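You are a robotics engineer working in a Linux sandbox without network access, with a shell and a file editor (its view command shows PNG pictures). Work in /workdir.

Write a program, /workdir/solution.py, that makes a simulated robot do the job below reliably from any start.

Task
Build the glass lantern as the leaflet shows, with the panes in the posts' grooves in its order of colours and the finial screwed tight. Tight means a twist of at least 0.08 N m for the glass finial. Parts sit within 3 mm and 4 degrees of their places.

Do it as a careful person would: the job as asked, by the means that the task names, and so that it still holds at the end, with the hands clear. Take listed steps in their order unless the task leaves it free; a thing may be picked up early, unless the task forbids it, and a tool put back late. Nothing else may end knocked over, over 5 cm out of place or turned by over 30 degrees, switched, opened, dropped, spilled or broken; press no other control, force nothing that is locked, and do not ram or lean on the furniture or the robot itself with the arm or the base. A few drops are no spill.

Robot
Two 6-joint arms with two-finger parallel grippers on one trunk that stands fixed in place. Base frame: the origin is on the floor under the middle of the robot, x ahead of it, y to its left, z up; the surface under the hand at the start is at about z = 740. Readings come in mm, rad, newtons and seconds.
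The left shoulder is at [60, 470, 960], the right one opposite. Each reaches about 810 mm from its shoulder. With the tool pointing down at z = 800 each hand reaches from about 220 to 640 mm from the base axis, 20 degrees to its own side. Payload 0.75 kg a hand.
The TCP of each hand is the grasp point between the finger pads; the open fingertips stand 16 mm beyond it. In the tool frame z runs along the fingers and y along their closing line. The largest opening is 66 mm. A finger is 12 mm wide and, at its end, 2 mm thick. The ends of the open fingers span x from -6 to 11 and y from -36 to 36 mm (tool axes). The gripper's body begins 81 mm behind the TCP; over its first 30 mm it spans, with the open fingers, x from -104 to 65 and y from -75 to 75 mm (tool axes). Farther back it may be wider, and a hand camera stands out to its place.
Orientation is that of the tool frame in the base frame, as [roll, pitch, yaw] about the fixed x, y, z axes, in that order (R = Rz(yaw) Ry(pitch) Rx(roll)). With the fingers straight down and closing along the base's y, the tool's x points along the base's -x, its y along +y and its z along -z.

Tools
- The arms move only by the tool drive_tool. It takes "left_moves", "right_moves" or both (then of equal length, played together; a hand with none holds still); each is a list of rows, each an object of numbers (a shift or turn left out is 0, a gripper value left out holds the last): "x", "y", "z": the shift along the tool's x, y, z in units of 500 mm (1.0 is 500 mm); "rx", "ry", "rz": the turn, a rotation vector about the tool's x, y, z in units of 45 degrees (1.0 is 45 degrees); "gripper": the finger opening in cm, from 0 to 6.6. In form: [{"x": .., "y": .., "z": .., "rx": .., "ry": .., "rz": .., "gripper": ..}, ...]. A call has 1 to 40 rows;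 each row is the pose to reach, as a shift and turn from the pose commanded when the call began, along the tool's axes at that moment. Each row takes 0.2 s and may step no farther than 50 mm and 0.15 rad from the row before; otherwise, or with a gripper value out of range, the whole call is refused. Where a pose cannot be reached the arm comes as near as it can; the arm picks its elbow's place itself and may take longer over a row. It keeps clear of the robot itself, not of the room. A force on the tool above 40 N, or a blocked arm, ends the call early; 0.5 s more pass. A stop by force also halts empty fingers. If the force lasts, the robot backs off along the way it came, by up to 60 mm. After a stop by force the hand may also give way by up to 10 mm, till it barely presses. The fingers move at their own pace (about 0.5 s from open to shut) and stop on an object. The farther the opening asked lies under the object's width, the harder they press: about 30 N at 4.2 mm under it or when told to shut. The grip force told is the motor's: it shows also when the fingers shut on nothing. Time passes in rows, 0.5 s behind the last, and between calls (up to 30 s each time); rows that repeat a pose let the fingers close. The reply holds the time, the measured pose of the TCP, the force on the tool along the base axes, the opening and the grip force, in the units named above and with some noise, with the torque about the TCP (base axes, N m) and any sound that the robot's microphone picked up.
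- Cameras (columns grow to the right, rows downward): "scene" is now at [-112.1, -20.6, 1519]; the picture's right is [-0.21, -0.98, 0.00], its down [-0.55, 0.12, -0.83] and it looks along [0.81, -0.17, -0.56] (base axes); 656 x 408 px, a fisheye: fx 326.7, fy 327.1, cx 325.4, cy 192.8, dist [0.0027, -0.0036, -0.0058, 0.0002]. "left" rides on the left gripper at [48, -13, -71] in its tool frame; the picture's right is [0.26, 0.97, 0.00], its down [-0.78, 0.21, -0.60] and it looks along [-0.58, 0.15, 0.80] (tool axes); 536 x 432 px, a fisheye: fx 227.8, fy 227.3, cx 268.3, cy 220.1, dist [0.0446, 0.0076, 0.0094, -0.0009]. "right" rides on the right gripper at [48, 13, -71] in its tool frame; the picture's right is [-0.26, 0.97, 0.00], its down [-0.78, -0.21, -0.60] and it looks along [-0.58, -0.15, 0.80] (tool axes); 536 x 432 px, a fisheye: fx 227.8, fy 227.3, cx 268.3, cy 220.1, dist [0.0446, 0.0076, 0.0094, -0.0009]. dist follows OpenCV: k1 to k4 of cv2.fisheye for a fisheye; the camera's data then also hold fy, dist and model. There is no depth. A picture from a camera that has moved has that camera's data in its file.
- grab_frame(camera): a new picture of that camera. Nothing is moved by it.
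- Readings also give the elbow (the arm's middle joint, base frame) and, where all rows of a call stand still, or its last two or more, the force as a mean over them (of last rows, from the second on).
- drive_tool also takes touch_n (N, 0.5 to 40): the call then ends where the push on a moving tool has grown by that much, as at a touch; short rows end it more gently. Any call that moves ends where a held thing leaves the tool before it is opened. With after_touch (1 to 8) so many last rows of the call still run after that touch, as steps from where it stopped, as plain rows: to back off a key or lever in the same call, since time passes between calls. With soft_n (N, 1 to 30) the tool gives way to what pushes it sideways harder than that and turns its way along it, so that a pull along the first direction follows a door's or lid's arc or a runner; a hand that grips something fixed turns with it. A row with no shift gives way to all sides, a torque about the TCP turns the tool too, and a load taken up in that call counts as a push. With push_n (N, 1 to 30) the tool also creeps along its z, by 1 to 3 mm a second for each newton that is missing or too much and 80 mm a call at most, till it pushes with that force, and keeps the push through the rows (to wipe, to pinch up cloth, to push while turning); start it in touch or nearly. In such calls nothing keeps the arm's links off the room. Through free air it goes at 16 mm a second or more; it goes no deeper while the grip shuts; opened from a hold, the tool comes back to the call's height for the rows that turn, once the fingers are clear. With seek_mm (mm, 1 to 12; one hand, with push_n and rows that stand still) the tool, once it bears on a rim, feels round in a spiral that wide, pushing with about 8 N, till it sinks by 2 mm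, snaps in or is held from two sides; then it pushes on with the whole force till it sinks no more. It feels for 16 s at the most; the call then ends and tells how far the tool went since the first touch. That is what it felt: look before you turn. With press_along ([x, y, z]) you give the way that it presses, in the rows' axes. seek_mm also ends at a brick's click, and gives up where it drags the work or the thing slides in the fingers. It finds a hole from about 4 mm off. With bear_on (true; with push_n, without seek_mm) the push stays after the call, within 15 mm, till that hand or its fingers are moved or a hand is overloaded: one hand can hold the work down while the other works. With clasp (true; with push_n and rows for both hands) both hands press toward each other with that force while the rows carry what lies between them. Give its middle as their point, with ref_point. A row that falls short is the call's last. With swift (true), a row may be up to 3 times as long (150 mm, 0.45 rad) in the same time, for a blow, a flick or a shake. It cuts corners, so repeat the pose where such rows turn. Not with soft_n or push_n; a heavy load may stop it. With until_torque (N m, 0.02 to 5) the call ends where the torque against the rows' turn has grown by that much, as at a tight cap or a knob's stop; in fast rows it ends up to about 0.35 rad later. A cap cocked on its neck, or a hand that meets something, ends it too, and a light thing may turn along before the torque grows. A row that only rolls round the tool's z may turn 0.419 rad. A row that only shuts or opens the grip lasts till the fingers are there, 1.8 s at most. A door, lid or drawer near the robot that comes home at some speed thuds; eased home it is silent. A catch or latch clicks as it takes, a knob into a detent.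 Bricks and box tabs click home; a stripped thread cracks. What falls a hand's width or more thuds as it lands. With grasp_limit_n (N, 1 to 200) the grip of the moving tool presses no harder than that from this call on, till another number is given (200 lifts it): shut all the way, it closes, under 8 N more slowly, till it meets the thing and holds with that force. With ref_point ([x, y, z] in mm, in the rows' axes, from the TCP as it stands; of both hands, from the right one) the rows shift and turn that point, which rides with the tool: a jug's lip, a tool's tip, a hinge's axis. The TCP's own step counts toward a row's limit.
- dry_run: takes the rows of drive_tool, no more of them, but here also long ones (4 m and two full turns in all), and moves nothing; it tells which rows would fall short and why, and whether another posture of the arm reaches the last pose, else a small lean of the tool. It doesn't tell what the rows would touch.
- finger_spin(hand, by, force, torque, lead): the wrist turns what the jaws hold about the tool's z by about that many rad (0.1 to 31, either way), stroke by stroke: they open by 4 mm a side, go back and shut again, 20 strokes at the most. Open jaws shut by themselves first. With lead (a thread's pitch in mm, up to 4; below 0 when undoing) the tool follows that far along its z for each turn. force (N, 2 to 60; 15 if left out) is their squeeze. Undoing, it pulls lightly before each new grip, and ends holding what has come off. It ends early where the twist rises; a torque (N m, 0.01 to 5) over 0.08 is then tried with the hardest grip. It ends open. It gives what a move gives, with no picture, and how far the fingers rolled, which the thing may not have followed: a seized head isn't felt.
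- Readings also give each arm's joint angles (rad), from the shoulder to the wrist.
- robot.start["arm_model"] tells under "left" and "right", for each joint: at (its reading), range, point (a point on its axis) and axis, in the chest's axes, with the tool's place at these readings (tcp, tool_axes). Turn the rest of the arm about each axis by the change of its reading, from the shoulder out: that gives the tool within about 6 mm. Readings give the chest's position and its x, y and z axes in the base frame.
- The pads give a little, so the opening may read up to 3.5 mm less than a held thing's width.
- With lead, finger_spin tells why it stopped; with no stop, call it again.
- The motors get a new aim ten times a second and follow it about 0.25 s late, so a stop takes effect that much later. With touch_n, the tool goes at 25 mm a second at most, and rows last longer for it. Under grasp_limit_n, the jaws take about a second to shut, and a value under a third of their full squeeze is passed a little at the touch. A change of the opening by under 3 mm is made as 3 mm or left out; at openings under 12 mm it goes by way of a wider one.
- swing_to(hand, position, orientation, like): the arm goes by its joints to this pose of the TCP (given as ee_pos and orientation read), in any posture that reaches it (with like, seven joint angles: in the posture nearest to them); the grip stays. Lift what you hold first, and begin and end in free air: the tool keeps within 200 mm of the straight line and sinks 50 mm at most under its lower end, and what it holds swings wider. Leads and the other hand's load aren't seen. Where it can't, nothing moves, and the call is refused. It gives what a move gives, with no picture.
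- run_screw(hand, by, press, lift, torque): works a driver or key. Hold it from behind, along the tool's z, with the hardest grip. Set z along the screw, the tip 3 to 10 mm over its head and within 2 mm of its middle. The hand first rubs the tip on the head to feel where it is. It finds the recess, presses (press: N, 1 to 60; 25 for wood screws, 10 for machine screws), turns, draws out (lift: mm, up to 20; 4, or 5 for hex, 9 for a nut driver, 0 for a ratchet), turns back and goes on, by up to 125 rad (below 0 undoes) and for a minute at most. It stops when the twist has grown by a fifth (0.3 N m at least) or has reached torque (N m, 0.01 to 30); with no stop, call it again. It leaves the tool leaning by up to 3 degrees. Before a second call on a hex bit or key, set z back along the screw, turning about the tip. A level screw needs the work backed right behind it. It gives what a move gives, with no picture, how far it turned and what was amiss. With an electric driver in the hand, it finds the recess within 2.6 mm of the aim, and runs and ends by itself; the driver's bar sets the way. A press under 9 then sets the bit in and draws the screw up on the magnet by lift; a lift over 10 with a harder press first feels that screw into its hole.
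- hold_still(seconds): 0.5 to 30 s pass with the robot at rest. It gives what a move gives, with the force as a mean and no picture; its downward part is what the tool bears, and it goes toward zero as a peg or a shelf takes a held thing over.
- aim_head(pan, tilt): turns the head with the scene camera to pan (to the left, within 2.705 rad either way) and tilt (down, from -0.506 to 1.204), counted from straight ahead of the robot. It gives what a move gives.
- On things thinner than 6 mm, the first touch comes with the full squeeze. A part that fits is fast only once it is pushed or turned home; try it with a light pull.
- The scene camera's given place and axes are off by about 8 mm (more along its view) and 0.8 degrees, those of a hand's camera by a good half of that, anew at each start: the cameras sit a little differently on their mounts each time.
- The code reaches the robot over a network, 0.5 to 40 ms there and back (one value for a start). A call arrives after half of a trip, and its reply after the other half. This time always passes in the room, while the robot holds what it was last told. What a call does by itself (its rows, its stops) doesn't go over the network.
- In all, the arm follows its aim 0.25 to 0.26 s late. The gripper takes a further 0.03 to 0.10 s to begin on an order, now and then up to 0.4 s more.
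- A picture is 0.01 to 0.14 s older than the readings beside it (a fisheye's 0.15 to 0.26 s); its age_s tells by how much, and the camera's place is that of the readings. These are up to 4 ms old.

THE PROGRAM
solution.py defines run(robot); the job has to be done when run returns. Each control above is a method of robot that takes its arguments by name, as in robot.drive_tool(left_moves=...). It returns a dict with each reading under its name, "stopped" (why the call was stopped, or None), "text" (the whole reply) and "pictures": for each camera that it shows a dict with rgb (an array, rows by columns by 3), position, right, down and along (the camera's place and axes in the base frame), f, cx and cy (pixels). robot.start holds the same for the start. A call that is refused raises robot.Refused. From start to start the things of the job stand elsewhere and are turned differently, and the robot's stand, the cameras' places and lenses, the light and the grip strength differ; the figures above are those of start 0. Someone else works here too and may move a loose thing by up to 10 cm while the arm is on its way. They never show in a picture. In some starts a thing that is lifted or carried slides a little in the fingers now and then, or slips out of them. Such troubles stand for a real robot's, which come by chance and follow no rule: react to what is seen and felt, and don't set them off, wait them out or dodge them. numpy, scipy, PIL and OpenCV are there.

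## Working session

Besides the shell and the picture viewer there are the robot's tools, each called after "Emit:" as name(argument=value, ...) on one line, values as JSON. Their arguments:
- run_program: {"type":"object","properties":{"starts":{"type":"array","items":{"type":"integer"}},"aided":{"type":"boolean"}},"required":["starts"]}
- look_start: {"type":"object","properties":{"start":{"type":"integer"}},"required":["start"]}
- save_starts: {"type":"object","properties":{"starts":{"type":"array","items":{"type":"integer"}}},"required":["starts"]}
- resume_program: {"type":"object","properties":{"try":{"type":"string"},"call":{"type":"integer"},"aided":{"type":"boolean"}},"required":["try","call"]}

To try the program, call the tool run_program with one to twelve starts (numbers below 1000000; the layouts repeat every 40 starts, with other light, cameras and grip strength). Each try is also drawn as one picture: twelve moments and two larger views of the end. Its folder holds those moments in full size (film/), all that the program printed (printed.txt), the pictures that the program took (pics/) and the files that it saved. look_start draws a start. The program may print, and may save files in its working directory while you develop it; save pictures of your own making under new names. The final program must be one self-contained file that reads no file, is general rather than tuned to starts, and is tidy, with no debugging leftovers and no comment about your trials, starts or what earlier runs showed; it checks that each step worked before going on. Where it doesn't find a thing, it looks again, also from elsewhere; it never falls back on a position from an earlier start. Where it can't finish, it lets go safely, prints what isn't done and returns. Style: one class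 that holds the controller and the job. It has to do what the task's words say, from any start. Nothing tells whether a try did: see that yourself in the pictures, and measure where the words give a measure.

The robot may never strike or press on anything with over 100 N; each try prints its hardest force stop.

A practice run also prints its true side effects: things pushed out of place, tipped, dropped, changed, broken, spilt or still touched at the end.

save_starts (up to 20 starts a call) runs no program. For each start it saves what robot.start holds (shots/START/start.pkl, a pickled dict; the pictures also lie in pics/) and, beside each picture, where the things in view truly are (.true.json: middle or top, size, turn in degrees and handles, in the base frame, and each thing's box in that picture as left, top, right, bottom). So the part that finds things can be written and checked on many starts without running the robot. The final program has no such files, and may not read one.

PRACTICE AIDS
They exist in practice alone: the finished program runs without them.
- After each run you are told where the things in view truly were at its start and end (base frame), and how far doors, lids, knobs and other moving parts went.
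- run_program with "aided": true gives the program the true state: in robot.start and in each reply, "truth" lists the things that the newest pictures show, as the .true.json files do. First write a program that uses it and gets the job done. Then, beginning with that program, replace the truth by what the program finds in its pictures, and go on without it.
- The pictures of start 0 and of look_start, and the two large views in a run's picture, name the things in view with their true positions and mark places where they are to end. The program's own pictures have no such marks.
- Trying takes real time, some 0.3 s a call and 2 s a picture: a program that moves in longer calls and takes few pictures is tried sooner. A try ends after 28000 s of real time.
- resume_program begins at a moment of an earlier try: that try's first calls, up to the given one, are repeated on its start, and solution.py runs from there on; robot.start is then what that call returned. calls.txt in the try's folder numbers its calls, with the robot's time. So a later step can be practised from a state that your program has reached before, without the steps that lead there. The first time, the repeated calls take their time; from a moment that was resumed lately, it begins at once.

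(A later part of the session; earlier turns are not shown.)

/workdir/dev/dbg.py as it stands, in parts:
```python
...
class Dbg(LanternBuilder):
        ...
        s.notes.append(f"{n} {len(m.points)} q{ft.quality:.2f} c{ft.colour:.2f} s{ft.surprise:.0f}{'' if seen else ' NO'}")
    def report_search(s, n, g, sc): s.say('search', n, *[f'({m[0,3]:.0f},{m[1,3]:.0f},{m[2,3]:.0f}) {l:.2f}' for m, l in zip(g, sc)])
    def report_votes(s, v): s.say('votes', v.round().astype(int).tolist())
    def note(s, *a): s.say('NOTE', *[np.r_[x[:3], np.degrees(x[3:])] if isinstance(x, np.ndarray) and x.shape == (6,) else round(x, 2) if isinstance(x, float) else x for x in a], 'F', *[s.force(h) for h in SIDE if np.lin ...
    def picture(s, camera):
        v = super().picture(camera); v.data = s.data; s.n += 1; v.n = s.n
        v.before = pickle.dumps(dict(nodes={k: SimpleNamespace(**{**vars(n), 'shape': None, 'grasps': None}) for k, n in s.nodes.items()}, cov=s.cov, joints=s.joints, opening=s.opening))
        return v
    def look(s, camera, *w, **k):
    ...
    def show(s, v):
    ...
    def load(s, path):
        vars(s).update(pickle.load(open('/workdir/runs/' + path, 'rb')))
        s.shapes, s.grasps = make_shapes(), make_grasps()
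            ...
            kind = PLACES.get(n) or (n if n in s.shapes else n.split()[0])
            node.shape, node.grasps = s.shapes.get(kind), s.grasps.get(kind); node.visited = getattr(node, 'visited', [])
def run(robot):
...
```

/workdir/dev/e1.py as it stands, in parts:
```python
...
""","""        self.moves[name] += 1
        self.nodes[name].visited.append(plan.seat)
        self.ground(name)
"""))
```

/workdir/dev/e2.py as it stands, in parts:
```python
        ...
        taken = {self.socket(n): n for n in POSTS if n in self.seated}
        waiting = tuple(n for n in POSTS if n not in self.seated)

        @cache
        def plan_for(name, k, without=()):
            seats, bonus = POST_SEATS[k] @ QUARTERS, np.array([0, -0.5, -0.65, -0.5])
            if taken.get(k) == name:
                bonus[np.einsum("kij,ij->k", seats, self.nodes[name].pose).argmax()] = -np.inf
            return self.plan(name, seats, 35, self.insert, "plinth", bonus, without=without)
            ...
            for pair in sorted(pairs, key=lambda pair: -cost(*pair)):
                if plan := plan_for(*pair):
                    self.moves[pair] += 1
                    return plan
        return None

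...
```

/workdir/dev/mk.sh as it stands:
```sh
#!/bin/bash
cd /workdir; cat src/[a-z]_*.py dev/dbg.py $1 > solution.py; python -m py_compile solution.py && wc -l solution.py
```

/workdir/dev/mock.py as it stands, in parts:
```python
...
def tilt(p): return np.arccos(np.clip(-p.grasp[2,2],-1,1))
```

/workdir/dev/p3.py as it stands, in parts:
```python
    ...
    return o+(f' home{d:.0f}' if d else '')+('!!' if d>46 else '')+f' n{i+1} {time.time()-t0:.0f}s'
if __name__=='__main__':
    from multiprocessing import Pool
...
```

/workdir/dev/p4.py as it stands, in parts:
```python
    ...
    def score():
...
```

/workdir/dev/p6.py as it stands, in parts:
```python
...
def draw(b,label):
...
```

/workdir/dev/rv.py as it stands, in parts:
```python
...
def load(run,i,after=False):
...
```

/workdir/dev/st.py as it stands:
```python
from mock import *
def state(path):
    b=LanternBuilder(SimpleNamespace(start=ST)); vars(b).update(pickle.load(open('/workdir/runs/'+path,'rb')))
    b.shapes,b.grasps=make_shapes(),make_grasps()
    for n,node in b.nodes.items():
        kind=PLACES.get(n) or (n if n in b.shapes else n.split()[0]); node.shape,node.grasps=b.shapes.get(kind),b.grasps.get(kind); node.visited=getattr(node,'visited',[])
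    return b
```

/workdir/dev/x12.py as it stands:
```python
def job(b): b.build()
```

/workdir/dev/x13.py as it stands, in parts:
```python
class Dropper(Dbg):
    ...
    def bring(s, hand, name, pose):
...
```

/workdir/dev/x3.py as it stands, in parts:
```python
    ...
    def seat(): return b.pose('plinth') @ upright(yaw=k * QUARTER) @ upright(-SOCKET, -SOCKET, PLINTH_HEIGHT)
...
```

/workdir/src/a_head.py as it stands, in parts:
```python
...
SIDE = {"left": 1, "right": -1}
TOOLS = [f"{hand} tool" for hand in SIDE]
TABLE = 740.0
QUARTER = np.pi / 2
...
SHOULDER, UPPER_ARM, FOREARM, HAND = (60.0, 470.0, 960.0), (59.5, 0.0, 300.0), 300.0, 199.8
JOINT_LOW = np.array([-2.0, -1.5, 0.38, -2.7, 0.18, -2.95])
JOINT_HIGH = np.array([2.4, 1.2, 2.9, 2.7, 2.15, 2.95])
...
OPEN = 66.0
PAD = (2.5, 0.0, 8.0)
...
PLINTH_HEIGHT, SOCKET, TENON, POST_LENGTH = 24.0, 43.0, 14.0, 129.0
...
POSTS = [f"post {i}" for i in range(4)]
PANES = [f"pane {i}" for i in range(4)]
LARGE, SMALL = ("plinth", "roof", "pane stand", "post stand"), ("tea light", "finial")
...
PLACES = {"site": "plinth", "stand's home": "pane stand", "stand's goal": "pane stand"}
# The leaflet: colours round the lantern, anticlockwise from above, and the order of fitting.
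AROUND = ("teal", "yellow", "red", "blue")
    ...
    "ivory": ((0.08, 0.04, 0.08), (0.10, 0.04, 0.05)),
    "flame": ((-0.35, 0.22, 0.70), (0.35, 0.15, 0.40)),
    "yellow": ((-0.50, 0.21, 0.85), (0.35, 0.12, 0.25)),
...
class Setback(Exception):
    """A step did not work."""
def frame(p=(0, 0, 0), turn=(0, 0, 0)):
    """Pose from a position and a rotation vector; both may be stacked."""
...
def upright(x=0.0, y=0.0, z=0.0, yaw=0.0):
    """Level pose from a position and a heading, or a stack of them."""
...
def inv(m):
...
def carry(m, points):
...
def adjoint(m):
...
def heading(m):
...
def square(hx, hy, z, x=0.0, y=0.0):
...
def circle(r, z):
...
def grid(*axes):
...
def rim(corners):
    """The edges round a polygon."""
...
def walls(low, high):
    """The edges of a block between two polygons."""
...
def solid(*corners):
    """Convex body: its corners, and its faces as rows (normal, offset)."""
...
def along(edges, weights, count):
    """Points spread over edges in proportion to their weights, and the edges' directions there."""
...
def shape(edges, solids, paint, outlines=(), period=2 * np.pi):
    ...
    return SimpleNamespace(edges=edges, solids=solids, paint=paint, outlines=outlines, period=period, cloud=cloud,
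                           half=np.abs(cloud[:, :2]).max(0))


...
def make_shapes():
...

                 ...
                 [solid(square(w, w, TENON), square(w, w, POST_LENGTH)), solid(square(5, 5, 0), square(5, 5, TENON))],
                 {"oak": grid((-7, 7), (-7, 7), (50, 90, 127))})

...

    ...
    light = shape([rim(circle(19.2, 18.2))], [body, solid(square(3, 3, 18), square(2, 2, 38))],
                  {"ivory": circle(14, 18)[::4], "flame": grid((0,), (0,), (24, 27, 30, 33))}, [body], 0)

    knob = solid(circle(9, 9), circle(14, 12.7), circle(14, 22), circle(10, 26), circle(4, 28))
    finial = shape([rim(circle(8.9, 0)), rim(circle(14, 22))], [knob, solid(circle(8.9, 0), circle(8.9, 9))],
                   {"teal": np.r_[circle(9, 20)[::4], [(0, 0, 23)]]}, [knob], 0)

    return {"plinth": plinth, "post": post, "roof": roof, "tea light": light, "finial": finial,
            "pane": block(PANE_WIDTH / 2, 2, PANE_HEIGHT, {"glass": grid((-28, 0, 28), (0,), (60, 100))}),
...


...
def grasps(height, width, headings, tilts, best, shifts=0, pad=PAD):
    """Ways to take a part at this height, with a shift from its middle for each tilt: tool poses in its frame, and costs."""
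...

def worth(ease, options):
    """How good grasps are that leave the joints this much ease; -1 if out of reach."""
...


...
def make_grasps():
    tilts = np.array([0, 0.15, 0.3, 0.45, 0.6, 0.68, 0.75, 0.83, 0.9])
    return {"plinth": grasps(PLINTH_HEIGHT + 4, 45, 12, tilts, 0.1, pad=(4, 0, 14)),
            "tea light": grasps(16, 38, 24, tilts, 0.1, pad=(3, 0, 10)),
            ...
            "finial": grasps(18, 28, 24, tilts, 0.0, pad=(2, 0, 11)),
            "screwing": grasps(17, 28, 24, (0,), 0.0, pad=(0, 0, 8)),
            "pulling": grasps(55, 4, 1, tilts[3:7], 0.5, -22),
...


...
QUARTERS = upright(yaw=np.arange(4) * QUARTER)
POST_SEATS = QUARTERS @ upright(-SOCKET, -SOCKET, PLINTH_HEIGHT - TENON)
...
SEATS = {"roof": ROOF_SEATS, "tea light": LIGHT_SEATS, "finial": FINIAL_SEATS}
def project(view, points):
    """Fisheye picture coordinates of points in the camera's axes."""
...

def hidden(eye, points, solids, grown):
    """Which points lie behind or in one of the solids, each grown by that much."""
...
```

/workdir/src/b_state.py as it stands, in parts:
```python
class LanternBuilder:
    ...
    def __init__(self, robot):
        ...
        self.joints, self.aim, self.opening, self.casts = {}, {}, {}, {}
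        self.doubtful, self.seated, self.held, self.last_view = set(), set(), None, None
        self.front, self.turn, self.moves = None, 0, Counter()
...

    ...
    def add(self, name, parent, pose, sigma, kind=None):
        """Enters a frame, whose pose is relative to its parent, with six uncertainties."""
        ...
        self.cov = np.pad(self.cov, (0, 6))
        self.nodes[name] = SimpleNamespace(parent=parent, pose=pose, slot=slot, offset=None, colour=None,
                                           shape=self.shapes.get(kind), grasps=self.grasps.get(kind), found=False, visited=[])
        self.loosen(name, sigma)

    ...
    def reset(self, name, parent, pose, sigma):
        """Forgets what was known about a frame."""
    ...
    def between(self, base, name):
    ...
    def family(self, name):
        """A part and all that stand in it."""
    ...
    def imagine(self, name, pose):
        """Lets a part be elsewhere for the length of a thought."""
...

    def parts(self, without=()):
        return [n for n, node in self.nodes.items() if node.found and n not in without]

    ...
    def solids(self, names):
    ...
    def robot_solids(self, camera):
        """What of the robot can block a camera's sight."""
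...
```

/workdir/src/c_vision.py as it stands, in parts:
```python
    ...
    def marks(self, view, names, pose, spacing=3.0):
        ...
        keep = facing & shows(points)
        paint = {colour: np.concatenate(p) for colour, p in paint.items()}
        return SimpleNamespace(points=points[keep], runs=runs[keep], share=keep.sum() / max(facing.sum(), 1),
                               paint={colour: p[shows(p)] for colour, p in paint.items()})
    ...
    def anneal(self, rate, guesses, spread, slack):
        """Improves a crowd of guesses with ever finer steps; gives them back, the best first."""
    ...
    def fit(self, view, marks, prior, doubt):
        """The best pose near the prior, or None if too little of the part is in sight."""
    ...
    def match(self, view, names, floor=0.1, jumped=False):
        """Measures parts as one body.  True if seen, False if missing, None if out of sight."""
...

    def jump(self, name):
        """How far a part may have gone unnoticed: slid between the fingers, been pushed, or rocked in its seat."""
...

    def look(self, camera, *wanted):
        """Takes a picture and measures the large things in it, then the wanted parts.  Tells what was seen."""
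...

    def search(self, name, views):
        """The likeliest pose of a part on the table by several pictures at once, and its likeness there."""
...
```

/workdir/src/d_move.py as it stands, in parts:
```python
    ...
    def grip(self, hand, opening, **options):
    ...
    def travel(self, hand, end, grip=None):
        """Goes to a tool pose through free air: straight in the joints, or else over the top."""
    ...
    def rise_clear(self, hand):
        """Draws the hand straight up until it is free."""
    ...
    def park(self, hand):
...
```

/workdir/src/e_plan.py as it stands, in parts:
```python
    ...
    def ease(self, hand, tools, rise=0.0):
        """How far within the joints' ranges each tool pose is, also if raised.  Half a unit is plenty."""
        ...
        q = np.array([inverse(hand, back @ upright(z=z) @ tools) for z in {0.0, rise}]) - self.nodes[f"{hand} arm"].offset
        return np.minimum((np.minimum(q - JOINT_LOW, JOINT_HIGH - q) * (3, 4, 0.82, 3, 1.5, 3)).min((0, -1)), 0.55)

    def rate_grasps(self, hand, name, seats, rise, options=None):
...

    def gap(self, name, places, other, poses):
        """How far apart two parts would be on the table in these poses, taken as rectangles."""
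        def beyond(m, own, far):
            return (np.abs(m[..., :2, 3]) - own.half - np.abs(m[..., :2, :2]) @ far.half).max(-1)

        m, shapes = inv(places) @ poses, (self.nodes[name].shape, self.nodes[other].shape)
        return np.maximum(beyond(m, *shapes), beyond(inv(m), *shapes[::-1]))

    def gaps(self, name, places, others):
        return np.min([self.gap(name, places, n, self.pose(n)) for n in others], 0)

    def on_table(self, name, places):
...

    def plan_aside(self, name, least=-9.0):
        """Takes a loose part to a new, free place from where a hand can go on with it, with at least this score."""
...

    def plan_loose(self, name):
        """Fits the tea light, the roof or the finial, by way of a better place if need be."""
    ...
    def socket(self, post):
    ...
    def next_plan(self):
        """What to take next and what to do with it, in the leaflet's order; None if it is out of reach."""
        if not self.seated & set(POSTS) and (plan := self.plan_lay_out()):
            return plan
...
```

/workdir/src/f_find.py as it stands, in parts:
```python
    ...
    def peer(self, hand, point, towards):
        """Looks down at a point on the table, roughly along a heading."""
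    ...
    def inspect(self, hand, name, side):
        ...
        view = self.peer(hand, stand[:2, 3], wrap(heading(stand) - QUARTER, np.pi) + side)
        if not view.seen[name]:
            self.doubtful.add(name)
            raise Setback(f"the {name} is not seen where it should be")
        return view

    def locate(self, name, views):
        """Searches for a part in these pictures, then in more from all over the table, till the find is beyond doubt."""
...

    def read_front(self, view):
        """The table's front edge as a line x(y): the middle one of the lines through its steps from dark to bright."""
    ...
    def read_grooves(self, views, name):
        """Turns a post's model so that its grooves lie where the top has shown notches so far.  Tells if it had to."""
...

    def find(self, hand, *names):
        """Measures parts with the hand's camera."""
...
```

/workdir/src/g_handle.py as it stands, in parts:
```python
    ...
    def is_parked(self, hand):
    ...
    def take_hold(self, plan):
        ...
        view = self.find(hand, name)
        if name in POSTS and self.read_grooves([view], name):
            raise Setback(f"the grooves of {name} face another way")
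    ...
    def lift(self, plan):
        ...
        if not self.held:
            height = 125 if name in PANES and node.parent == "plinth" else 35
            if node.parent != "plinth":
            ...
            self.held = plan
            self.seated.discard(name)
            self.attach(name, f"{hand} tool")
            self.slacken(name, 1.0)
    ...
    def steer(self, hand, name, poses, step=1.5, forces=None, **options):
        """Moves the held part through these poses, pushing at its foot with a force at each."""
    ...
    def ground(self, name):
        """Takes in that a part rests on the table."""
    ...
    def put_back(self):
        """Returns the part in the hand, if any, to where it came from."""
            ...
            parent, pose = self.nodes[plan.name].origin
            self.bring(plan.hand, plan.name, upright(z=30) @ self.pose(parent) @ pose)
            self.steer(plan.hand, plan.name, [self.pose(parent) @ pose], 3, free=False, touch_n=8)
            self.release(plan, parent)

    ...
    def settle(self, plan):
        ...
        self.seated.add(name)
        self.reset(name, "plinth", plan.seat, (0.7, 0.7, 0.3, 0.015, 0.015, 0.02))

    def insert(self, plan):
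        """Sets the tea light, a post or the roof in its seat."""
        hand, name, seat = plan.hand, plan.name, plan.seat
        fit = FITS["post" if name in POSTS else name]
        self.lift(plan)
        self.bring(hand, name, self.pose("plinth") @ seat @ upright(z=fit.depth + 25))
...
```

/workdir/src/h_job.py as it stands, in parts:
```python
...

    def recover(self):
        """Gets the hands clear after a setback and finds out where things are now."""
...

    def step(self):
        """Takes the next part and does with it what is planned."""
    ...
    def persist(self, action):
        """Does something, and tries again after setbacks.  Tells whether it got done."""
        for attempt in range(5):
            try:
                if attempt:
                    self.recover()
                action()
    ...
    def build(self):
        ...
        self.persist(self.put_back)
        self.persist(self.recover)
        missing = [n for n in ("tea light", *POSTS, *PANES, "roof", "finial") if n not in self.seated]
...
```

View /workdir/tmp/m.png

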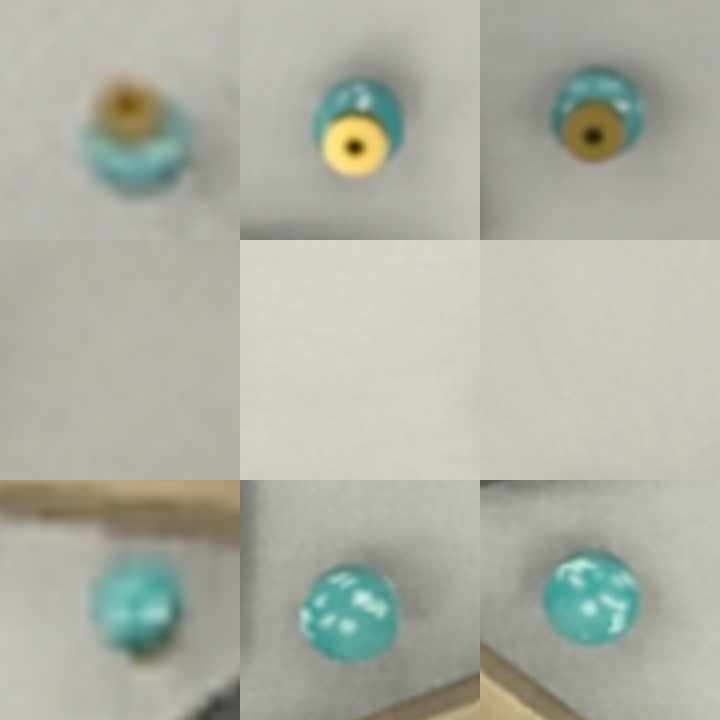

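```bash
cd /workdir; mkdir -p tmp/src_031; cp src/* tmp/src_031/; cat dev/ed.py; cd dev; cat > e4.py <<'EOF'
from ed import *
A,B,C,D,E,F,G,H='a_head b_state c_vision d_move e_plan f_find g_handle h_job'.split()
def S(f,a,b):
    p=f'/workdir/src/{f}.py'; t=open(p).read(); assert t.count(a)==1,(f,a,t.count(a)); open(p,'w').write(t.replace(a,b))
def BT(f,a,z,b):
    p=f'/workdir/src/{f}.py'; t=open(p).read(); assert t.count(a)==1,(f,a); i=t.index(a); j=t.index(z,i+1) if z else len(t); open(p,'w').write(t[:i]+b+t[j:])
if __name__=='__main__':
  S(A,'''# The leaflet: colours''','''# How a part may come to rest after a fall: the height of what it is on, and its tilt.
RESTS = {"finial": ((0, 1.15), (0, np.pi)), "tea light": ((PLINTH_HEIGHT, 0), (0, QUARTER)), "roof": ((135, 0),),
         "post": ((8, 0), (8, 0.4), (0, 1.3), (0, QUARTER), (0, 1.8)), "pane": ((6, 0), (PLINTH_HEIGHT, 0))}
# The leaflet: colours''')
  S(A,'"flame": ((-0.35','"amber": ((-0.35')
  S(A,'"flame": grid(','"amber": grid(')
  S(A,'''                           half=np.abs(cloud[:, :2]).max(0))
''','''                           half=np.ptp(cloud, axis=0) / 2, middle=upright(z=cloud[:, 2].max() / 2))


def resting(model, floor, tilt):
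    """A part's pose with this tilt, over a point of the table, with its lowest point this high."""
    tilted = frame(turn=(0, tilt, 0)) @ inv(model.middle)
    return upright(z=TABLE + floor - carry(tilted, model.cloud)[:, 2].min()) @ tilted
''')
  BT(A,'    knob = solid(circle(9, 9)','    return {"plinth": plinth','''    knob = solid(circle(9, 9), circle(14, 12.7), circle(14, 22), circle(10, 26), circle(4, 28))
    finial = shape([rim(circle(8.9, 0)), rim(circle(14, 22))], [knob, solid(circle(8.9, 0), circle(8.9, 9))],
                   {"teal": np.r_[circle(9, 20)[::4], [(0, 0, 23)]], "amber": circle(6, 2)[::6]}, [knob], 0)

''')
  S(A,'''    tilts = np.array([0, 0.15, 0.3, 0.45, 0.6, 0.68, 0.75, 0.83, 0.9])
''','''    tilts, turns = np.array([0, 0.15, 0.3, 0.45, 0.6, 0.68, 0.75, 0.83, 0.9]), np.arange(0.45, 2.7, 0.075)
''')
  S(A,'''            "screwing": grasps''','''            "fallen post": grasps(POST_LENGTH - 21, 18, 4, turns, 0, pad=(3, 0, 12)),
            "fallen tea light": grasps(11, 38, 24, turns, 0, pad=(3, 0, 12)),
            "fallen finial": grasps(17, 28, 24, turns, 0, pad=(3, 0, 12)),
            "screwing": grasps''')
  S(A,'''def worth(ease''','''def is_poised(tools):
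    """Which tool poses come from above, with the fingers closing level and the gripper's body off the table."""
    return (tools[..., 2, 2] < 0) & (np.abs(tools[..., 2, :2] + (0.07, 0)) < (0.74, 0.3)).all(-1)


def worth(ease''')
  S(A,'''def hidden(eye''','''def exposed(eye, points, solids):
    """The points in a body that none of its other solids hides."""
    for body in solids:
        within = (points @ body.faces[:, :3].T + body.faces[:, 3]).max(1) < 0.3
        points = points[within | ~hidden(eye, points, [body], -0.3)]
    return points


def hidden(eye''')
  S(B,'self.doubtful, self.seated, self.held, self.last_view = set(), set(), None, None','self.doubtful, self.seated, self.held, self.last_view = {}, set(), None, None')
  S(B,'''slot=slot, offset=None, colour=None,
                                           shape=self.shapes.get(kind), grasps=self.grasps.get(kind), found=False, visited=[])''','''slot=slot, offset=None, colour=None,
                                           kind=kind, shape=self.shapes.get(kind), found=False, visited=[])''')
  S(B,'''    def parts(self, without=()):''','''    def is_fallen(self, name):
        return self.pose(name)[2, 2] < 0.85

    def parts(self, without=()):''')
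  S(C,'paint = {colour: np.concatenate(p) for colour, p in paint.items()}\n','paint = {colour: exposed(eye, np.concatenate(p), own) for colour, p in paint.items()}\n')
  BT(C,'    def jump(self, name):','    def look(self','''    def drift(self, name, shift, turn):
        """The doubt about a part that may have been pushed this far.  Off its foot on the table it may also rock."""
        pose, model = self.pose(name), self.nodes[name].shape
        rock = 0.06 * (pose[2, 3] > TABLE + 3)
        sigma = (shift, shift, 40 * rock, rock, rock, max(turn * bool(model.period), 2 * rock))
        spread = adjoint(inv(pose) @ upright(*(pose @ model.middle)[:3, 3])) * sigma
        return spread @ spread.T

    def jump(self, name):
        """How far a part may have gone unnoticed: been pushed, slid between the fingers, or rocked in its seat."""
        node = self.nodes[name]
        if node.parent is None:
            return self.drift(name, 6, 0.06)
        if node.parent in TOOLS:
            spread = adjoint(inv(node.pose) @ frame(PAD)) * (3, 0.3, 7, 0.01, 0.08, 0.01)
        else:
            spread = np.diag((1, 1, 2, 0.04, 0.04, 0.04))
        return spread @ spread.T

''')
  BT(C,'    def search(self, name, views):','    def report_search','''    def search(self, name, views, floor=0, tilt=0, near=None):
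        """Likely poses of a part that rests this high with this tilt, by several pictures at once."""
        node, names = self.nodes[name], self.family(name)
        rest, back, paint, edges = resting(node.shape, floor, tilt), inv(self.pose(name)), {}, []
        for n in names:
            member, m = self.nodes[n], back @ self.pose(n)
            edges.append(carry(m, member.shape.edges))
            for colour, points in member.shape.paint.items():
                shown = exposed(1000 * rest[2, :3], points, member.shape.solids)
                paint.setdefault(member.colour or colour, []).append(carry(m, shown))
        edges = np.concatenate(edges)
        points, runs = along(edges, np.linalg.norm(edges[:, 1] - edges[:, 0], axis=1), 150 if node.shape.period else 24)
        marks = SimpleNamespace(points=points, runs=runs, paint={c: np.concatenate(p) for c, p in paint.items()})
        total = sum(len(p) for p in marks.paint.values())
        masks = [self.sight(view, names, TABLE + floor + 18) for view in views]

        def lying(guesses):
            return frame(guesses * (1, 1, 0), guesses * (0, 0, 1)) @ rest

        def rate(guesses, slack):
            poses = lying(guesses)
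            rated = [self.rate(v, marks, inv(v.pose) @ poses, slack, m) for v, m in zip(views, masks)]
            return sum(s * n for s, n in rated) / (sum(n for _, n in rated) + 0.3 * total)

        step, turn = (10, 0.2) if node.shape.period else (4, 0.6)
        period = 2 * np.pi if 0 < tilt < np.pi else node.shape.period or turn
        guesses = grid(np.arange(180, 760, step), np.arange(-520, 580, step),
                       heading(self.pose(name)) + np.arange(-period / 2, period / 2, turn))
        if near is not None:
            guesses = guesses[np.linalg.norm(guesses[:, :2] - near, axis=1) < 240]
        scores = np.concatenate([rate(part, None) for part in np.array_split(guesses, 1 + len(guesses) // 4000)])
        guesses, finds = guesses[np.argsort(-scores)], []
        for _ in range(1 if name in LARGE else 4 if near is None else 2):
            finds.append(self.anneal(rate, guesses[:800], np.diag([step, step, 0.75 * turn]), 4.0)[0][0])
            guesses = guesses[np.linalg.norm(guesses[:, :2] - finds[-1][:2], axis=1) > 35]
        finds = lying(np.array(finds))
        if name in POSTS:
            finds = np.r_[finds, finds @ frame((0, 0, POST_LENGTH), (0, np.pi, 0))] if tilt == QUARTER else finds
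            finds = (finds[:, None] @ QUARTERS).reshape(-1, 4, 4)
        return list(finds)

    def sight(self, view, names, height):
        """Where in a picture neither the robot nor other parts hide what is at this height."""
        covered = np.uint8(~view.open)
        for body in self.solids(self.parts(names)) + view.robot:
            corners = carry(inv(view.pose), np.maximum(body.corners, (-np.inf, -np.inf, height)))
            pairs = corners[:, None] + np.linspace(0, 1, 4)[:, None, None, None] * (corners - corners[:, None])
            ahead = pairs[pairs[..., 2] > 5]
            if len(ahead) and body.corners[:, 2].max() > height - 10:
                cv2.fillConvexPoly(covered, cv2.convexHull(np.int32(project(view, ahead))), 1)
        return cv2.dilate(covered, np.ones((3, 3), np.uint8)) == 0

    def likeness(self, name, views, pose):
        """How well edges and colours show the part in this pose, from 0 to 2, over the pictures that have it in sight."""
        marks = []
        with self.imagine(name, inv(self.pose(self.nodes[name].parent)) @ pose):
            doubt = self.drift(name, 4, 0.02) + np.diag(np.square((0.1, 0.1, 1, 0.004, 0.004, 0.004)))
            for view in views:
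                prior = inv(view.pose) @ pose
                shown = self.marks(view, self.family(name), prior)
                if shown.share > 0.4 and (fit := self.fit(view, shown, prior, doubt)):
                    marks.append(fit.quality + fit.colour)
        return sum(marks) / (len(marks) + 0.05)

''')
  S(C,'body.corners[:, 2].max() > height - 10','body.corners[:, 2].max() > height')
EOF
python e4.py; grep -n "\.grasps\b" ../src/*.py | grep -v "self.grasps"; grep -n "\.half" ../src/*.py; grep -n doubtful ../src/*.py
```

```text
def sub(p,*pairs):
    p='/workdir/'+p; s=open(p).read()
    for a,b in pairs:
        assert s.count(a)==1,(p,a,s.count(a)); s=s.replace(a,b)
    open(p,'w').write(s)
def between(p,start,end,text):
    p='/workdir/'+p; s=open(p).read(); assert s.count(start)==1,(start,s.count(start)); i=s.index(start); j=s.index(end,i+1) if end else len(s)
    open(p,'w').write(s[:i]+text+s[j:])
../src/e_plan.py:11:        options = options or self.nodes[name].grasps
../src/e_plan.py:17:        options, places = options or self.nodes[name].grasps, self.pose(base) @ seats
../src/e_plan.py:151:        places, gaps, taking = places[free], gaps[free], node.grasps
../src/e_plan.py:44:            return (np.abs(m[..., :2, 3]) - own.half - np.abs(m[..., :2, :2]) @ far.half).max(-1)
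../src/e_plan.py:53:        corners = carry(places, square(*self.nodes[name].shape.half, 0))
../src/b_state.py:10:        self.doubtful, self.seated, self.held, self.last_view = {}, set(), None, None
../src/f_find.py:36:            self.doubtful.add(name)
../src/f_find.py:107:                self.doubtful.add(name)
../src/f_find.py:117:            if name in self.doubtful or seen.count(True) < seen.count(False):
../src/f_find.py:118:                self.locate(name, views + [self.last_view] * (name in self.doubtful and self.last_view is not None))
../src/f_find.py:119:        self.doubtful.clear()
../src/h_job.py:10:            self.doubtful.add(plan.name)
```

```bash
cd /workdir/dev; cat > e5.py <<'EOF'
from e4 import *
S(A,'''{"oak": grid((-7, 7), (-7, 7), (50, 90, 127))})''','''{"oak": np.r_[grid((-7, 7), (-7, 7), (50, 90, 127)), grid((0,), (0,), (3, 5, 7, 9))]})''')
S(E,'''        return np.minimum((np.minimum(q - JOINT_LOW, JOINT_HIGH - q) * (3, 4, 0.82, 3, 1.5, 3)).min((0, -1)), 0.55)
''','''        ease = (np.minimum(q - JOINT_LOW, JOINT_HIGH - q) * (3, 4, 0.82, 3, 1.5, 3)).min((0, -1))
        return np.where(is_poised(tools), np.minimum(ease, 0.55), -1)

    def options(self, name):
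        """The grasps that suit a part as it lies.  For a fallen one, the hand leans about as much to take it as to raise it."""
        kind = self.nodes[name].kind
        if not self.is_fallen(name):
            return self.grasps[kind]
        every = self.grasps[f"fallen {kind}"]
        poses = every.poses[is_poised(self.pose(name) @ every.poses)]
        cost = np.square((self.pose(name) @ poses)[:, 2, :2]) @ (0.4, 2) + 0.3 * np.square(np.minimum(poses[:, 2, 2], 0) + 1)
        return SimpleNamespace(poses=poses, cost=cost, width=every.width, opening=every.opening)
''')
S(E,'options = options or self.nodes[name].grasps\n','options = options or self.options(name)\n')
S(E,'options, places = options or self.nodes[name].grasps, self.pose(base) @ seats\n        if not len(seats):','options, places = options or self.options(name), self.pose(base) @ seats\n        if not len(seats) * len(options.poses):')
BT(E,'    def gap(self','    def gaps(self','''    def gap(self, name, places, other, poses):
        """How far apart two parts would be in these poses, taken as boxes."""
        def beyond(m, own, far):
            return (np.abs(m[..., :3, 3]) - own.half - np.abs(m[..., :3, :3]) @ far.half).max(-1)

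        own, far = self.nodes[name].shape, self.nodes[other].shape
        m = inv(places @ own.middle) @ poses @ far.middle
        return np.maximum(beyond(m, own, far), beyond(inv(m), far, own))

''')
S(E,'''        corners = carry(places, square(*self.nodes[name].shape.half, 0))
''','''        model = self.nodes[name].shape
        corners = carry(places @ model.middle, grid(*np.outer(model.half, (-1, 1))))
''')
BT(E,'    def plan_aside(self','    def plan_loose(self','''    def free_places(self, name, tilt, step, headings):
        """New places on the table for a part with this tilt, and a bonus for the room round each."""
        node = self.nodes[name]
        x, y, yaw = grid(np.arange(280, 510, step), np.arange(-400, 401, step), np.arange(headings) * 2 * np.pi / headings).T
        places = upright(x, y, 0, yaw) @ resting(node.shape, 0, tilt)
        gaps = np.minimum(self.gaps(name, places, [*self.parts([name]), *PLACES]), self.gaps(name, places, ["site"]) - 45)
        new = np.all([np.linalg.norm((places - m)[:, :2, 3], axis=1) > 30 for m in (self.pose(name), *node.visited)], 0)
        free = self.on_table(name, upright(-15) @ places) & (gaps > 20) & new
        return places[free], 0.003 * np.minimum(gaps[free], 50)

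    def plan_relay(self, name, places, bonus, onward):
        """Sets a part down at the best of these places from where there is an onward plan."""
        for _ in range(60):
            if not (plan := self.plan(name, places, 30, self.set_down, bonus=bonus)):
                break
            with self.imagine(name, plan.seat):
                if onward():
                    return plan
            others = np.abs(places - plan.seat)[:, :, 2:].max((1, 2)) > 1e-6
            places, bonus = places[others], bonus[others]
        return None

    def plan_aside(self, name, least=-9.0):
        """Takes a loose part to a new, free place from where a hand can go on with it, with at least this score."""
        (places, bonus), taking = self.free_places(name, 0, 25, 4), self.grasps[name]
        fitting, use, users = self.grasps["screwing"] if name == "finial" else taking, -1, []
        for hand in SIDE:
            there = self.ease(hand, self.pose("site") @ SEATS[name][:, None] @ fitting.poses, 30).max(0)
            direct = worth(np.minimum(self.ease(hand, places[:, None] @ fitting.poses, 35), there), fitting)
            relayed = worth(np.minimum(self.ease(hand, places[:, None] @ taking.poses, 35), there.max()), taking)
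            use = np.maximum(use, np.maximum(direct.max(1), relayed.max(1) - 0.4))
            users += [hand] * bool(there.max() > 0.03)
        good = (use > least) & bool(users)
        return (self.plan_relay(name, places[good], (use + bonus)[good], lambda: self.plan(name, self.pose(name)[None], 35, hands=users))
                or self.plan_lay(name, places[good]))

    def plan_lay(self, name, goals):
        """Lays a fallen part on its side, turned so that a hand can stand it up at one of the goals from there."""
        if not (self.is_fallen(name) and len(goals)):
            return None
        places, bonus = self.free_places(name, QUARTER, 50, 12)
        with self.imagine(name, resting(self.nodes[name].shape, 0, QUARTER)):
            options = self.options(name)
        use = np.max([worth(np.minimum(self.ease(hand, places[:, None] @ options.poses, 35),
                                       self.ease(hand, goals[:, None] @ options.poses, 35).max(0)), options) for hand in SIDE], (0, 2))
        return self.plan_relay(name, places, use + bonus, lambda: self.plan(name, goals, 35))

''')
S(E,'''        waiting = tuple(n for n in POSTS if n not in self.seated)

''','''        waiting = tuple(n for n in POSTS if n not in self.seated)
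        for name in waiting:
            if self.nodes[name].parent != "post stand":
                free = (np.delete(POST_SEATS, list(taken), 0)[:, None] @ QUARTERS).reshape(-1, 4, 4)
                return self.plan(name, free, 35, self.insert, "plinth") or self.plan_lay(name, self.pose("plinth") @ free)

''')
S(E,'''                if plan := plan_for(*pair):
                    self.moves[pair] += 1
                    return plan
''','''                if plan := plan_for(*pair):
                    return plan
''')
S(E,'''        if not self.seated & set(POSTS) and (plan''','''        if all(self.nodes[n].parent == "post stand" for n in POSTS) and (plan''')

S(F,'''        if not view.seen[name]:
            self.doubtful.add(name)
            raise Setback(f"the {name} is not seen where it should be")
        return view

    def locate''','''        return self.confirm(view, name)

    def locate''')
BT(F,'    def locate(self','    def read_front','''    def locate(self, name, views, near=None):
        """Searches for a part in these pictures, then in more from all over the table, till the find is beyond doubt.

        Near the place where it was lost it may also lie toppled or on another part, which takes a close look to tell."""
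        node, peered = self.nodes[name], []
        spots = [near] * node.found + [(640, -170), (600, -320), (380, -200), (600, 200), (380, 200)]
        rests = RESTS.get(node.kind, ()) if node.found else ()
        while True:
            finds = [pose for rest in rests for pose in self.search(name, views, *rest, near)]
            finds += self.search(name, views) if name in LARGE + SMALL else []
            likeness = [self.likeness(name, views, pose) for pose in finds]
            self.report_search(name, finds, likeness)
            pose, likeness = finds[np.argmax(likeness)], max(likeness)
            spot = (pose @ node.shape.middle)[:2, 3]
            close = any(np.linalg.norm(spot - other) < 40 for other in peered)
            if likeness > (1.2 if name in LARGE else 1.33) and (close or not rests) or not spots:
                break
            x, y = spot if likeness > 1.1 and not close else spots.pop(0)
            hand = "left" if y > 0 else "right"
            peered.append((x, y))
            views.append(self.peer(hand, (x, y), self.outward(hand, x, y)))
        if likeness < 1.1:
            raise Setback(f"the {name} cannot be found")
        self.reset(name, None, pose, (0, 0, 0.2, 0.001, 0.001, 0))
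        self.cov[node.slot, node.slot] += self.drift(name, 12, 0.06)
        self.seated.discard(name)
        node.notches = np.zeros(4)
        for member in self.family(name):
            self.nodes[member].found = True

    def outward(self, hand, x, y):
        return np.arctan2(y - SIDE[hand] * SHOULDER[1], x - SHOULDER[0])

''')
BT(F,'    def find(self',None,'''    def confirm(self, view, *names):
        """Makes sure that a picture has shown these parts."""
        self.last_view = view
        for name in names:
            if not view.seen[name]:
                self.doubtful[name] = self.pose(name)[:2, 3]
                raise Setback(f"the {name} is not seen where it should be")
        return view

    def find(self, hand, *names):
        """Measures parts with the hand's camera."""
        return self.confirm(self.look(hand, *names), *names)

    def review(self):
        """Looks the table over afresh, with both arms aside, and searches for what is not where it was."""
        loose = [n for n in self.parts() if self.nodes[n].parent is None]
        views = [self.look(camera, *loose) for camera in ("scene", *SIDE)]
        for name in self.parts():
            seen, near = [view.seen.get(name) for view in views], self.doubtful.pop(name, None)
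            if name in self.seated or self.nodes[name].parent in TOOLS:
                continue
            if near is not None and (name in loose or self.likeness(name, views, self.pose(name)) < 1.2):
                self.locate(name, views + [self.last_view], near)
            elif seen.count(True) < seen.count(False):
                self.locate(name, views[:], self.pose(name)[:2, 3])

''')
S(F,'''        self.seated.discard(name)
''','')
S(G,'if name in POSTS and self.read_grooves([view], name):','if name in POSTS and not self.is_fallen(name) and self.read_grooves([view], name):')
S(G,'height = 125 if name in PANES and node.parent == "plinth" else 35','height = 125 if name in PANES and node.parent != "pane stand" else 35')
S(G,'''        self.nodes[name].visited.append(plan.seat)
        self.ground(name)
        self.find(hand, name)
''','''        self.nodes[name].visited.append(plan.seat)
        if self.is_fallen(name):
            self.doubtful[name] = plan.seat[:2, 3]
            self.recover()
        else:
            self.ground(name)
            self.find(hand, name)
''')
S(G,'''            self.bring(plan.hand, plan.name, upright(z=30) @ self.pose(parent) @ pose)
            self.steer(plan.hand, plan.name, [self.pose(parent) @ pose], 3, free=False, touch_n=8)
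''','''            self.travel(plan.hand, upright(z=30) @ self.pose(parent) @ pose @ self.between(plan.name, f"{plan.hand} tool"))
            self.look(plan.hand, plan.name)
            self.steer(plan.hand, plan.name, [self.pose(parent) @ pose], 3, free=False, touch_n=8)
''')
S(G,'''        self.reset(name, "plinth", plan.seat, (0.7, 0.7, 0.3, 0.015, 0.015, 0.02))
''','''        self.reset(name, "plinth", plan.seat, (0.7, 0.7, 0.3, 0.015, 0.015, 0.02))
        if name in POSTS:
            self.moves[name, self.socket(name)] += 1
            if not self.nodes[name].notches.any():
                spot = self.pose(name)[:2, 3]
                self.read_grooves([self.peer(hand, spot, self.outward(hand, *spot) + side) for side in (-0.7, 0.7)], name)
''')
BT(H,'    def recover(self):','    def step(self','''    def clear_hands(self):
        """Takes both arms aside, with what they still hold."""
        plan = self.held
        if plan and self.grip(plan.hand, 0) < plan.options.width - 3:
            self.held, self.doubtful[plan.name] = None, self.pose(plan.name)[:2, 3]
            self.note("DROP", plan.name, self.pose(plan.name)[:3, 3])
            self.reset(plan.name, *self.nodes[plan.name].origin, (2, 2, 0.5, 0.02, 0.02, 0.03))
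        for hand in SIDE:
            if not self.is_parked(hand):
                if not (self.held and self.held.hand == hand):
                    self.grip(hand, min(self.opening[hand] + 20, OPEN))
                self.rise_clear(hand)
                self.park(hand)

    def recover(self, anew=False):
        """Finds out where things are after a setback.  To begin anew, a part from the table is first put back."""
        self.clear_hands()
        if anew and self.held and self.nodes[self.held.name].origin[0] is None:
            self.put_back()
            self.clear_hands()
        self.review()

''')
S(H,'''        for attempt in range(5):
            try:
                if attempt:
                    self.recover()''','''        for attempt in range(6):
            try:
                if attempt:
                    self.recover(anew=attempt > 1)''')
S(H,'self.persist(self.recover)','self.persist(self.clear_hands)')
EOF
python e5.py && cd .. && sed -i "s/'shape': None, 'grasps': None/'shape': None/g; s/node.shape, node.grasps = s.shapes.get(kind), s.grasps.get(kind);/node.kind = kind if kind in s.shapes else None; node.shape = s.shapes.get(kind);/" dev/dbg.py && sed -i "s/node.shape,node.grasps=b.shapes.get(kind),b.grasps.get(kind)/node.shape=b.shapes.get(kind); node.kind=kind/" dev/rv.py dev/st.py && dev/mk.sh "dev/xc.py dev/x12.py"
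```

```text
1907 solution.py
```

```bash
cd /workdir/dev; cat > e6.py <<'EOF'
from e4 import *
S(B,'self.doubtful, self.seated, self.held, self.last_view = {}, set(), None, None','self.doubtful, self.seated, self.held = {}, set(), None')
S(F,'''        self.last_view = view
''','')
S(F,'self.doubtful[name] = self.pose(name)[:2, 3]','self.doubtful[name] = self.pose(name)[:2, 3], [view]')
BT(F,'            seen, near = [view',None,'''            seen, doubtful = [view.seen.get(name) for view in views], name in self.doubtful
            near, more = self.doubtful.pop(name, (self.pose(name)[:2, 3], []))
            if name in loose:
                lost = doubtful or seen.count(True) < seen.count(False)
            else:
                standing = name in self.seated or self.nodes[name].parent in TOOLS
                lost = doubtful and not standing and self.likeness(name, views, self.pose(name)) < 1.2
            if lost:
                self.locate(name, views + more, near)

''')
S(G,'self.doubtful[name] = plan.seat[:2, 3]','self.doubtful[name] = plan.seat[:2, 3], []')
S(H,'self.held, self.doubtful[plan.name] = None, self.pose(plan.name)[:2, 3]','self.held, self.doubtful[plan.name] = None, (self.pose(plan.name)[:2, 3], [])')
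EOF
python e6.py; cat > f2.py <<'EOF'
from rv import *
import re,ast
def views_of(run,ids):
    b,c=load(run,ids[-1],True); vs=[]
    for i in ids:
        o,c=load(run,i,True); v=o.picture(c); v.pose=o.d['poses'][c]; v.robot=o.robot_solids(c); v.b=o; vs.append(v)
    return b,vs
def cases():
    for f in sorted(glob.glob('/workdir/runs/030_start*/dbg.txt')):
        for l in open(f):
            if m:=re.search(r'FELL (.*?) \[(.*?)\] (\[.*\]) views (\d+)',l):
                T=ast.literal_eval(m[3])
                if T: yield f.split('/')[-2],m[1],np.array(m[2].split(),float),T[0],int(m[4])
def one(c):
    run,name,at,T,n0=c; o=f'{run[9:]:>2} {name} true {T[0]} yaw{T[1]:.0f} t{T[2]}'
    for ids in ([n0,n0+1,n0+2],[n0,n0+1,n0+2,n0+4]):
        try: b,vs=views_of(run,ids)
        except FileNotFoundError: continue
        node=b.nodes[name]; t0=time.time(); res=[]
        for rest in [*RESTS.get(node.kind,())]+([()] if name in SMALL else []):
            fs=b.search(name,vs,*rest,at[:2]) if rest else b.search(name,vs)
            ls=[b.likeness(name,vs,p) for p in fs]; i=np.argmax(ls); p=fs[i]; m=(p@node.shape.middle)[:3,3]
            res.append((ls[i],f'{rest and (int(rest[0]),round(rest[1],1))}:{ls[i]:.2f}@{np.linalg.norm(m[:2]-T[0][:2]):.0f}'+(f'/{np.degrees(np.arctan2(p[1,2],p[0,2])):.0f}' if rest and 0<rest[1]<3 else '')))
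        o+='\n     '+' '.join(s for _,s in sorted(res,reverse=True)[:4])+f' {time.time()-t0:.0f}s'
    return o
if __name__=='__main__':
    from multiprocessing import Pool
    with Pool(2) as P:
        for o in P.imap(one,[c for c in cases() if c[1].startswith(tuple(sys.argv[1:]))]): print(o,flush=True)
EOF
timeout 570 python f2.py fin tea
```

```text
 0 finial true [308.0, 135.0, 754.0] yaw165 t180
     (0, 3.1):1.67@4 (0, 1.1):1.22@4/-152 ():1.11@9 1s
     (0, 3.1):1.70@3 ():1.16@3 (0, 1.1):1.15@3/110 2s
 0 tea light true [330.0, -102.0, 759.0] yaw74 t0
     ():1.59@3 (0, 1.6):1.11@2/76 (24, 0):0.92@16 1s
     ():1.61@4 (24, 0):1.01@16 (0, 1.6):0.99@6/-167 1s
 1 finial true [474.0, 338.0, 754.0] yaw36 t0
     (0, 1.1):1.64@11/164 ():1.60@3 (0, 3.1):1.23@5 1s
     ():1.64@4 (0, 1.1):1.58@6/162 (0, 3.1):1.21@9 2s
 1 tea light true [317.0, 95.0, 783.0] yaw-166 t0
     (24, 0):1.71@5 ():0.96@337 (0, 1.6):0.70@76/-66 1s
     (24, 0):1.69@4 ():0.95@481 (0, 1.6):0.70@64/77 1s
10 finial true [371.0, -326.0, 754.0] yaw65 t0
     ():1.71@8 (0, 1.1):1.55@11/-164 (0, 3.1):1.21@10 1s
     ():1.73@9 (0, 1.1):1.47@11/-164 (0, 3.1):1.17@11 2s
10 tea light true [334.0, -162.0, 759.0] yaw123 t0
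     ():1.67@9 (0, 1.6):1.32@11/74 (24, 0):1.02@23 1s
     ():1.67@9 (0, 1.6):1.18@10/65 (24, 0):1.08@4 2s
12 finial true [497.0, -339.0, 754.0] yaw-128 t0
     (0, 1.1):1.70@10/-180 ():1.68@7 (0, 3.1):1.21@8 1s
     ():1.71@6 (0, 1.1):1.59@8/-178 (0, 3.1):1.26@6 2s
12 tea light true [251.0, -89.0, 759.0] yaw178 t0
     ():1.58@6 (0, 1.6):1.27@20/32 (24, 0):1.00@16 1s
     ():1.63@5 (0, 1.6):1.11@15/-146 (24, 0):1.10@12 2s
13 finial true [348.0, -121.0, 754.0] yaw79 t0
     ():1.65@4 (0, 1.1):1.46@7/79 (0, 3.1):1.18@5 1s
     ():1.68@5 (0, 1.1):1.43@10/-115 (0, 3.1):1.19@5 2s
13 tea light true [400.0, -159.0, 759.0] yaw-135 t0
     ():1.65@4 (0, 1.6):1.15@9/43 (24, 0):1.09@19 1s
     ():1.68@5 (24, 0):1.23@18 (0, 1.6):1.18@10/-11 2s
 4 tea light true [315.0, -157.0, 759.0] yaw21 t0
     ():1.68@1 (0, 1.6):1.17@4/72 (24, 0):1.01@15 1s
     ():1.70@2 (24, 0):1.11@15 (0, 1.6):1.07@7/-167 2s
 7 finial true [327.0, -182.0, 753.0] yaw120 t66
     (0, 1.1):1.51@7/-56 ():1.36@7 (0, 3.1):1.00@9 1s
     (0, 1.1):1.65@8/-19 ():1.34@7 (0, 3.1):0.93@8 2s
 7 tea light true [351.0, -59.0, 783.0] yaw-154 t0
     (24, 0):1.66@6 (0, 1.6):1.18@180/176 ():1.05@403 1s
     (24, 0):1.69@7 ():1.07@402 (0, 1.6):0.92@225/159 2s
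```

```bash
cd /workdir/dev; sed -i 's/for ids in (\[n0,n0+1,n0+2\],\[n0,n0+1,n0+2,n0+4\]):/for ids in eval(os.environ.get("IDS","[[n0,n0+1,n0+2,n0+4,n0+5]]")):/; s/import re,ast/import re,ast,os/' f2.py; timeout 570 python f2.py fin post pane
```

```text
 0 finial true [308.0, 135.0, 754.0] yaw165 t180
     (0, 3.1):1.70@3 ():1.16@4 (0, 1.1):1.13@3/109 2s
 0 post 0 true [414.0, 340.0, 759.0] yaw-127 t99
     (0, 1.8):1.65@3/142 (0, 1.6):1.57@2/-38 (0, 1.3):1.53@9/-38 (8, 0.4):1.24@60/-175 11s
 0 pane 1 true [379.0, -207.0, 742.0] yaw-112 t90
     (6, 0):1.05@45 (24, 0):0.90@38 2s
 0 post 2 true [431.0, 84.0, 749.0] yaw-1 t90
     (0, 1.6):1.66@2/-92 (0, 1.8):1.55@11/-82 (0, 1.3):1.46@10/-103 (8, 0.4):1.17@163/-176 10s
 1 finial true [474.0, 338.0, 754.0] yaw36 t0
     ():1.66@4 (0, 1.1):1.48@11/165 (0, 3.1):1.23@5 2s
 1 post 0 true [494.0, 436.0, 763.0] yaw-98 t103
     (0, 1.6):1.59@5/-9 (0, 1.3):1.55@5/-10 (0, 1.8):1.54@7/170 (8, 0.4):1.36@134/168 9s
 1 pane 3 true [395.0, -79.0, 818.0] yaw-67 t24
     (24, 0):1.53@14 (6, 0):1.50@22 1s
 1 post 2 true [548.0, 287.0, 822.0] yaw-9 t24
     (0, 1.6):1.70@159/1 (8, 0.4):1.68@3/-112 (0, 1.8):1.67@152/171 (0, 1.3):1.64@153/-10 9s
10 finial true [371.0, -326.0, 754.0] yaw65 t0
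     ():1.72@9 (0, 1.1):1.47@11/-167 (0, 3.1):1.17@11 2s
10 post 0 true [394.0, 182.0, 749.0] yaw-77 t90
     (0, 1.6):1.63@10/-166 (0, 1.3):1.44@8/-168 (8, 0):1.38@108 (0, 1.8):1.34@5/13 11s
10 pane 3 true [395.0, -244.0, 756.0] yaw-94 t104
     (6, 0):1.20@15 (24, 0):1.05@34 2s
10 post 2 true [396.0, 12.0, 749.0] yaw85 t90
     (0, 1.6):1.61@9/179 (0, 1.3):1.45@9/178 (0, 1.8):1.38@4/-2 (8, 0):1.12@48 10s
12 finial true [497.0, -339.0, 754.0] yaw-128 t0
     ():1.71@6 (0, 1.1):1.53@8/-180 (0, 3.1):1.24@9 2s
12 post 0 true [493.0, 346.0, 749.0] yaw-172 t90
     (0, 1.6):1.73@5/98 (0, 1.8):1.55@9/94 (0, 1.3):1.55@7/103 (8, 0.4):1.31@119/169 10s
12 pane 3 true [443.0, -167.0, 812.0] yaw-65 t37
     (6, 0):1.43@37 (24, 0):1.41@14 1s
12 post 2 true [332.0, 95.0, 749.0] yaw79 t90
     (0, 1.6):1.66@5/171 (0, 1.3):1.44@5/171 (0, 1.8):1.37@18/-9 (8, 0.4):1.32@214/179 9s
13 finial true [348.0, -121.0, 754.0] yaw79 t0
     ():1.68@4 (0, 1.1):1.47@16/-100 (0, 3.1):1.19@7 2s
13 post 0 true [346.0, 104.0, 749.0] yaw85 t90
     (0, 1.6):1.66@5/-179 (0, 1.3):1.49@6/-179 (8, 0):1.39@180 (0, 1.8):1.38@16/1 11s
13 pane 3 true [391.0, -199.0, 742.0] yaw-98 t90
     (6, 0):1.10@55 (24, 0):1.03@58 2s
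13 post 2 true [460.0, 48.0, 749.0] yaw129 t90
     (0, 1.6):1.61@6/-140 (0, 1.3):1.44@130/-178 (0, 1.8):1.43@10/-136 (8, 0.4):1.27@159/-164 9s
 4 post 0 true [451.0, 123.0, 749.0] yaw126 t90
     (0, 1.6):1.68@3/35 (0, 1.3):1.52@6/41 (0, 1.8):1.48@27/-139 (8, 0.4):1.36@225/107 10s
 4 post 2 true [419.0, -24.0, 762.0] yaw-80 t74
     (0, 1.6):1.64@152/36 (0, 1.3):1.59@1/-171 (0, 1.8):1.50@11/10 (8, 0):1.11@105 10s
 5 post 0 true [396.0, 104.0, 749.0] yaw-71 t90
     (0, 1.6):1.60@6/-162 (8, 0.4):1.44@178/153 (0, 1.3):1.42@8/-163 (0, 1.8):1.36@9/18 10s
 5 pane 1 true [275.0, -161.0, 742.0] yaw-59 t90
     (6, 0):1.03@35 (24, 0):0.95@175 2s
 5 post 2 true [446.0, 57.0, 754.0] yaw-13 t95
     (0, 1.3):1.62@5/81 (0, 1.6):1.62@8/-105 (0, 1.8):1.58@3/-101 (8, 0.4):1.36@192/163 10s
 7 finial true [327.0, -182.0, 753.0] yaw120 t66
     (0, 1.1):1.57@9/2 ():1.36@11 (0, 3.1):0.94@9 2s
 7 post 2 true [451.0, 51.0, 749.0] yaw133 t90
     (0, 1.6):1.66@8/-134 (8, 0):1.63@214 (0, 1.3):1.45@10/-140 (8, 0.4):1.43@222/-139 10s
```

```bash
cd /workdir/dev; cat > f3.py <<'EOF'
from f2 import *
def tenon(b):
    sh=b.shapes['post']; sh.edges=np.r_[sh.edges,walls(square(5.2,5.2,0),square(5.2,5.2,TENON))]
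ims=[]
for run,name,at,T,n0 in [c for c in cases() if c[1]=='post 0' and c[0] in('030_start12','030_start5')]:
    b,vs=views_of(run,[n0,n0+1,n0+2,n0+4,n0+5]); fs=b.search(name,vs,0,QUARTER,at[:2]); p=max(fs,key=lambda p:b.likeness(name,vs,p))
    v=vs[-1]; tenon(b); b.d=v.b.d
    b.reset(name,None,p,np.zeros(6)); b.cov[b.nodes[name].slot,b.nodes[name].slot]+=b.drift(name,12,.06); b.nodes[name].found=True
    b.match(v,[name]); print(b.log)
    ims+= [draw(b,v,5,(name,15,32),[name]),draw(b,v,5,(name,15,32),[])]
import re
for run in ('029_start320','029_start323'):
    L=open(f'../runs/{run}/dbg.txt').read().split('\n'); i=[k for k,l in enumerate(L) if 'NOTE dock post' in l][1]
    n=int(re.search(r'look (\d+)',L[i-1])[1]); name=re.search(r'dock (post \d)',L[i])[1]
    b,c=load(run,n); tenon(b); v=b.look(c,name); print(L[i-1][-60:],b.log[-1])
    ims+= [draw(b,v,5,(name,15,32),[name]),draw(b,v,5,(name,15,32),[])]
show(ims,4)
EOF
python f3.py
```

```text
['post 0 126 q0.92 c0.89 s1']
['post 0 123 q0.91 c0.96 s0']
c0.74 s1, roof 184 q0.71 c0.92 s1, post 0 182 q0.84 c0.81 s0 post 0 186 q0.83 c0.81 s0
s2, pane stand 104 q0.73 c0.76 s0, post 2 281 q0.84 c0.61 s0 post 2 287 q0.85 c0.62 s0
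```

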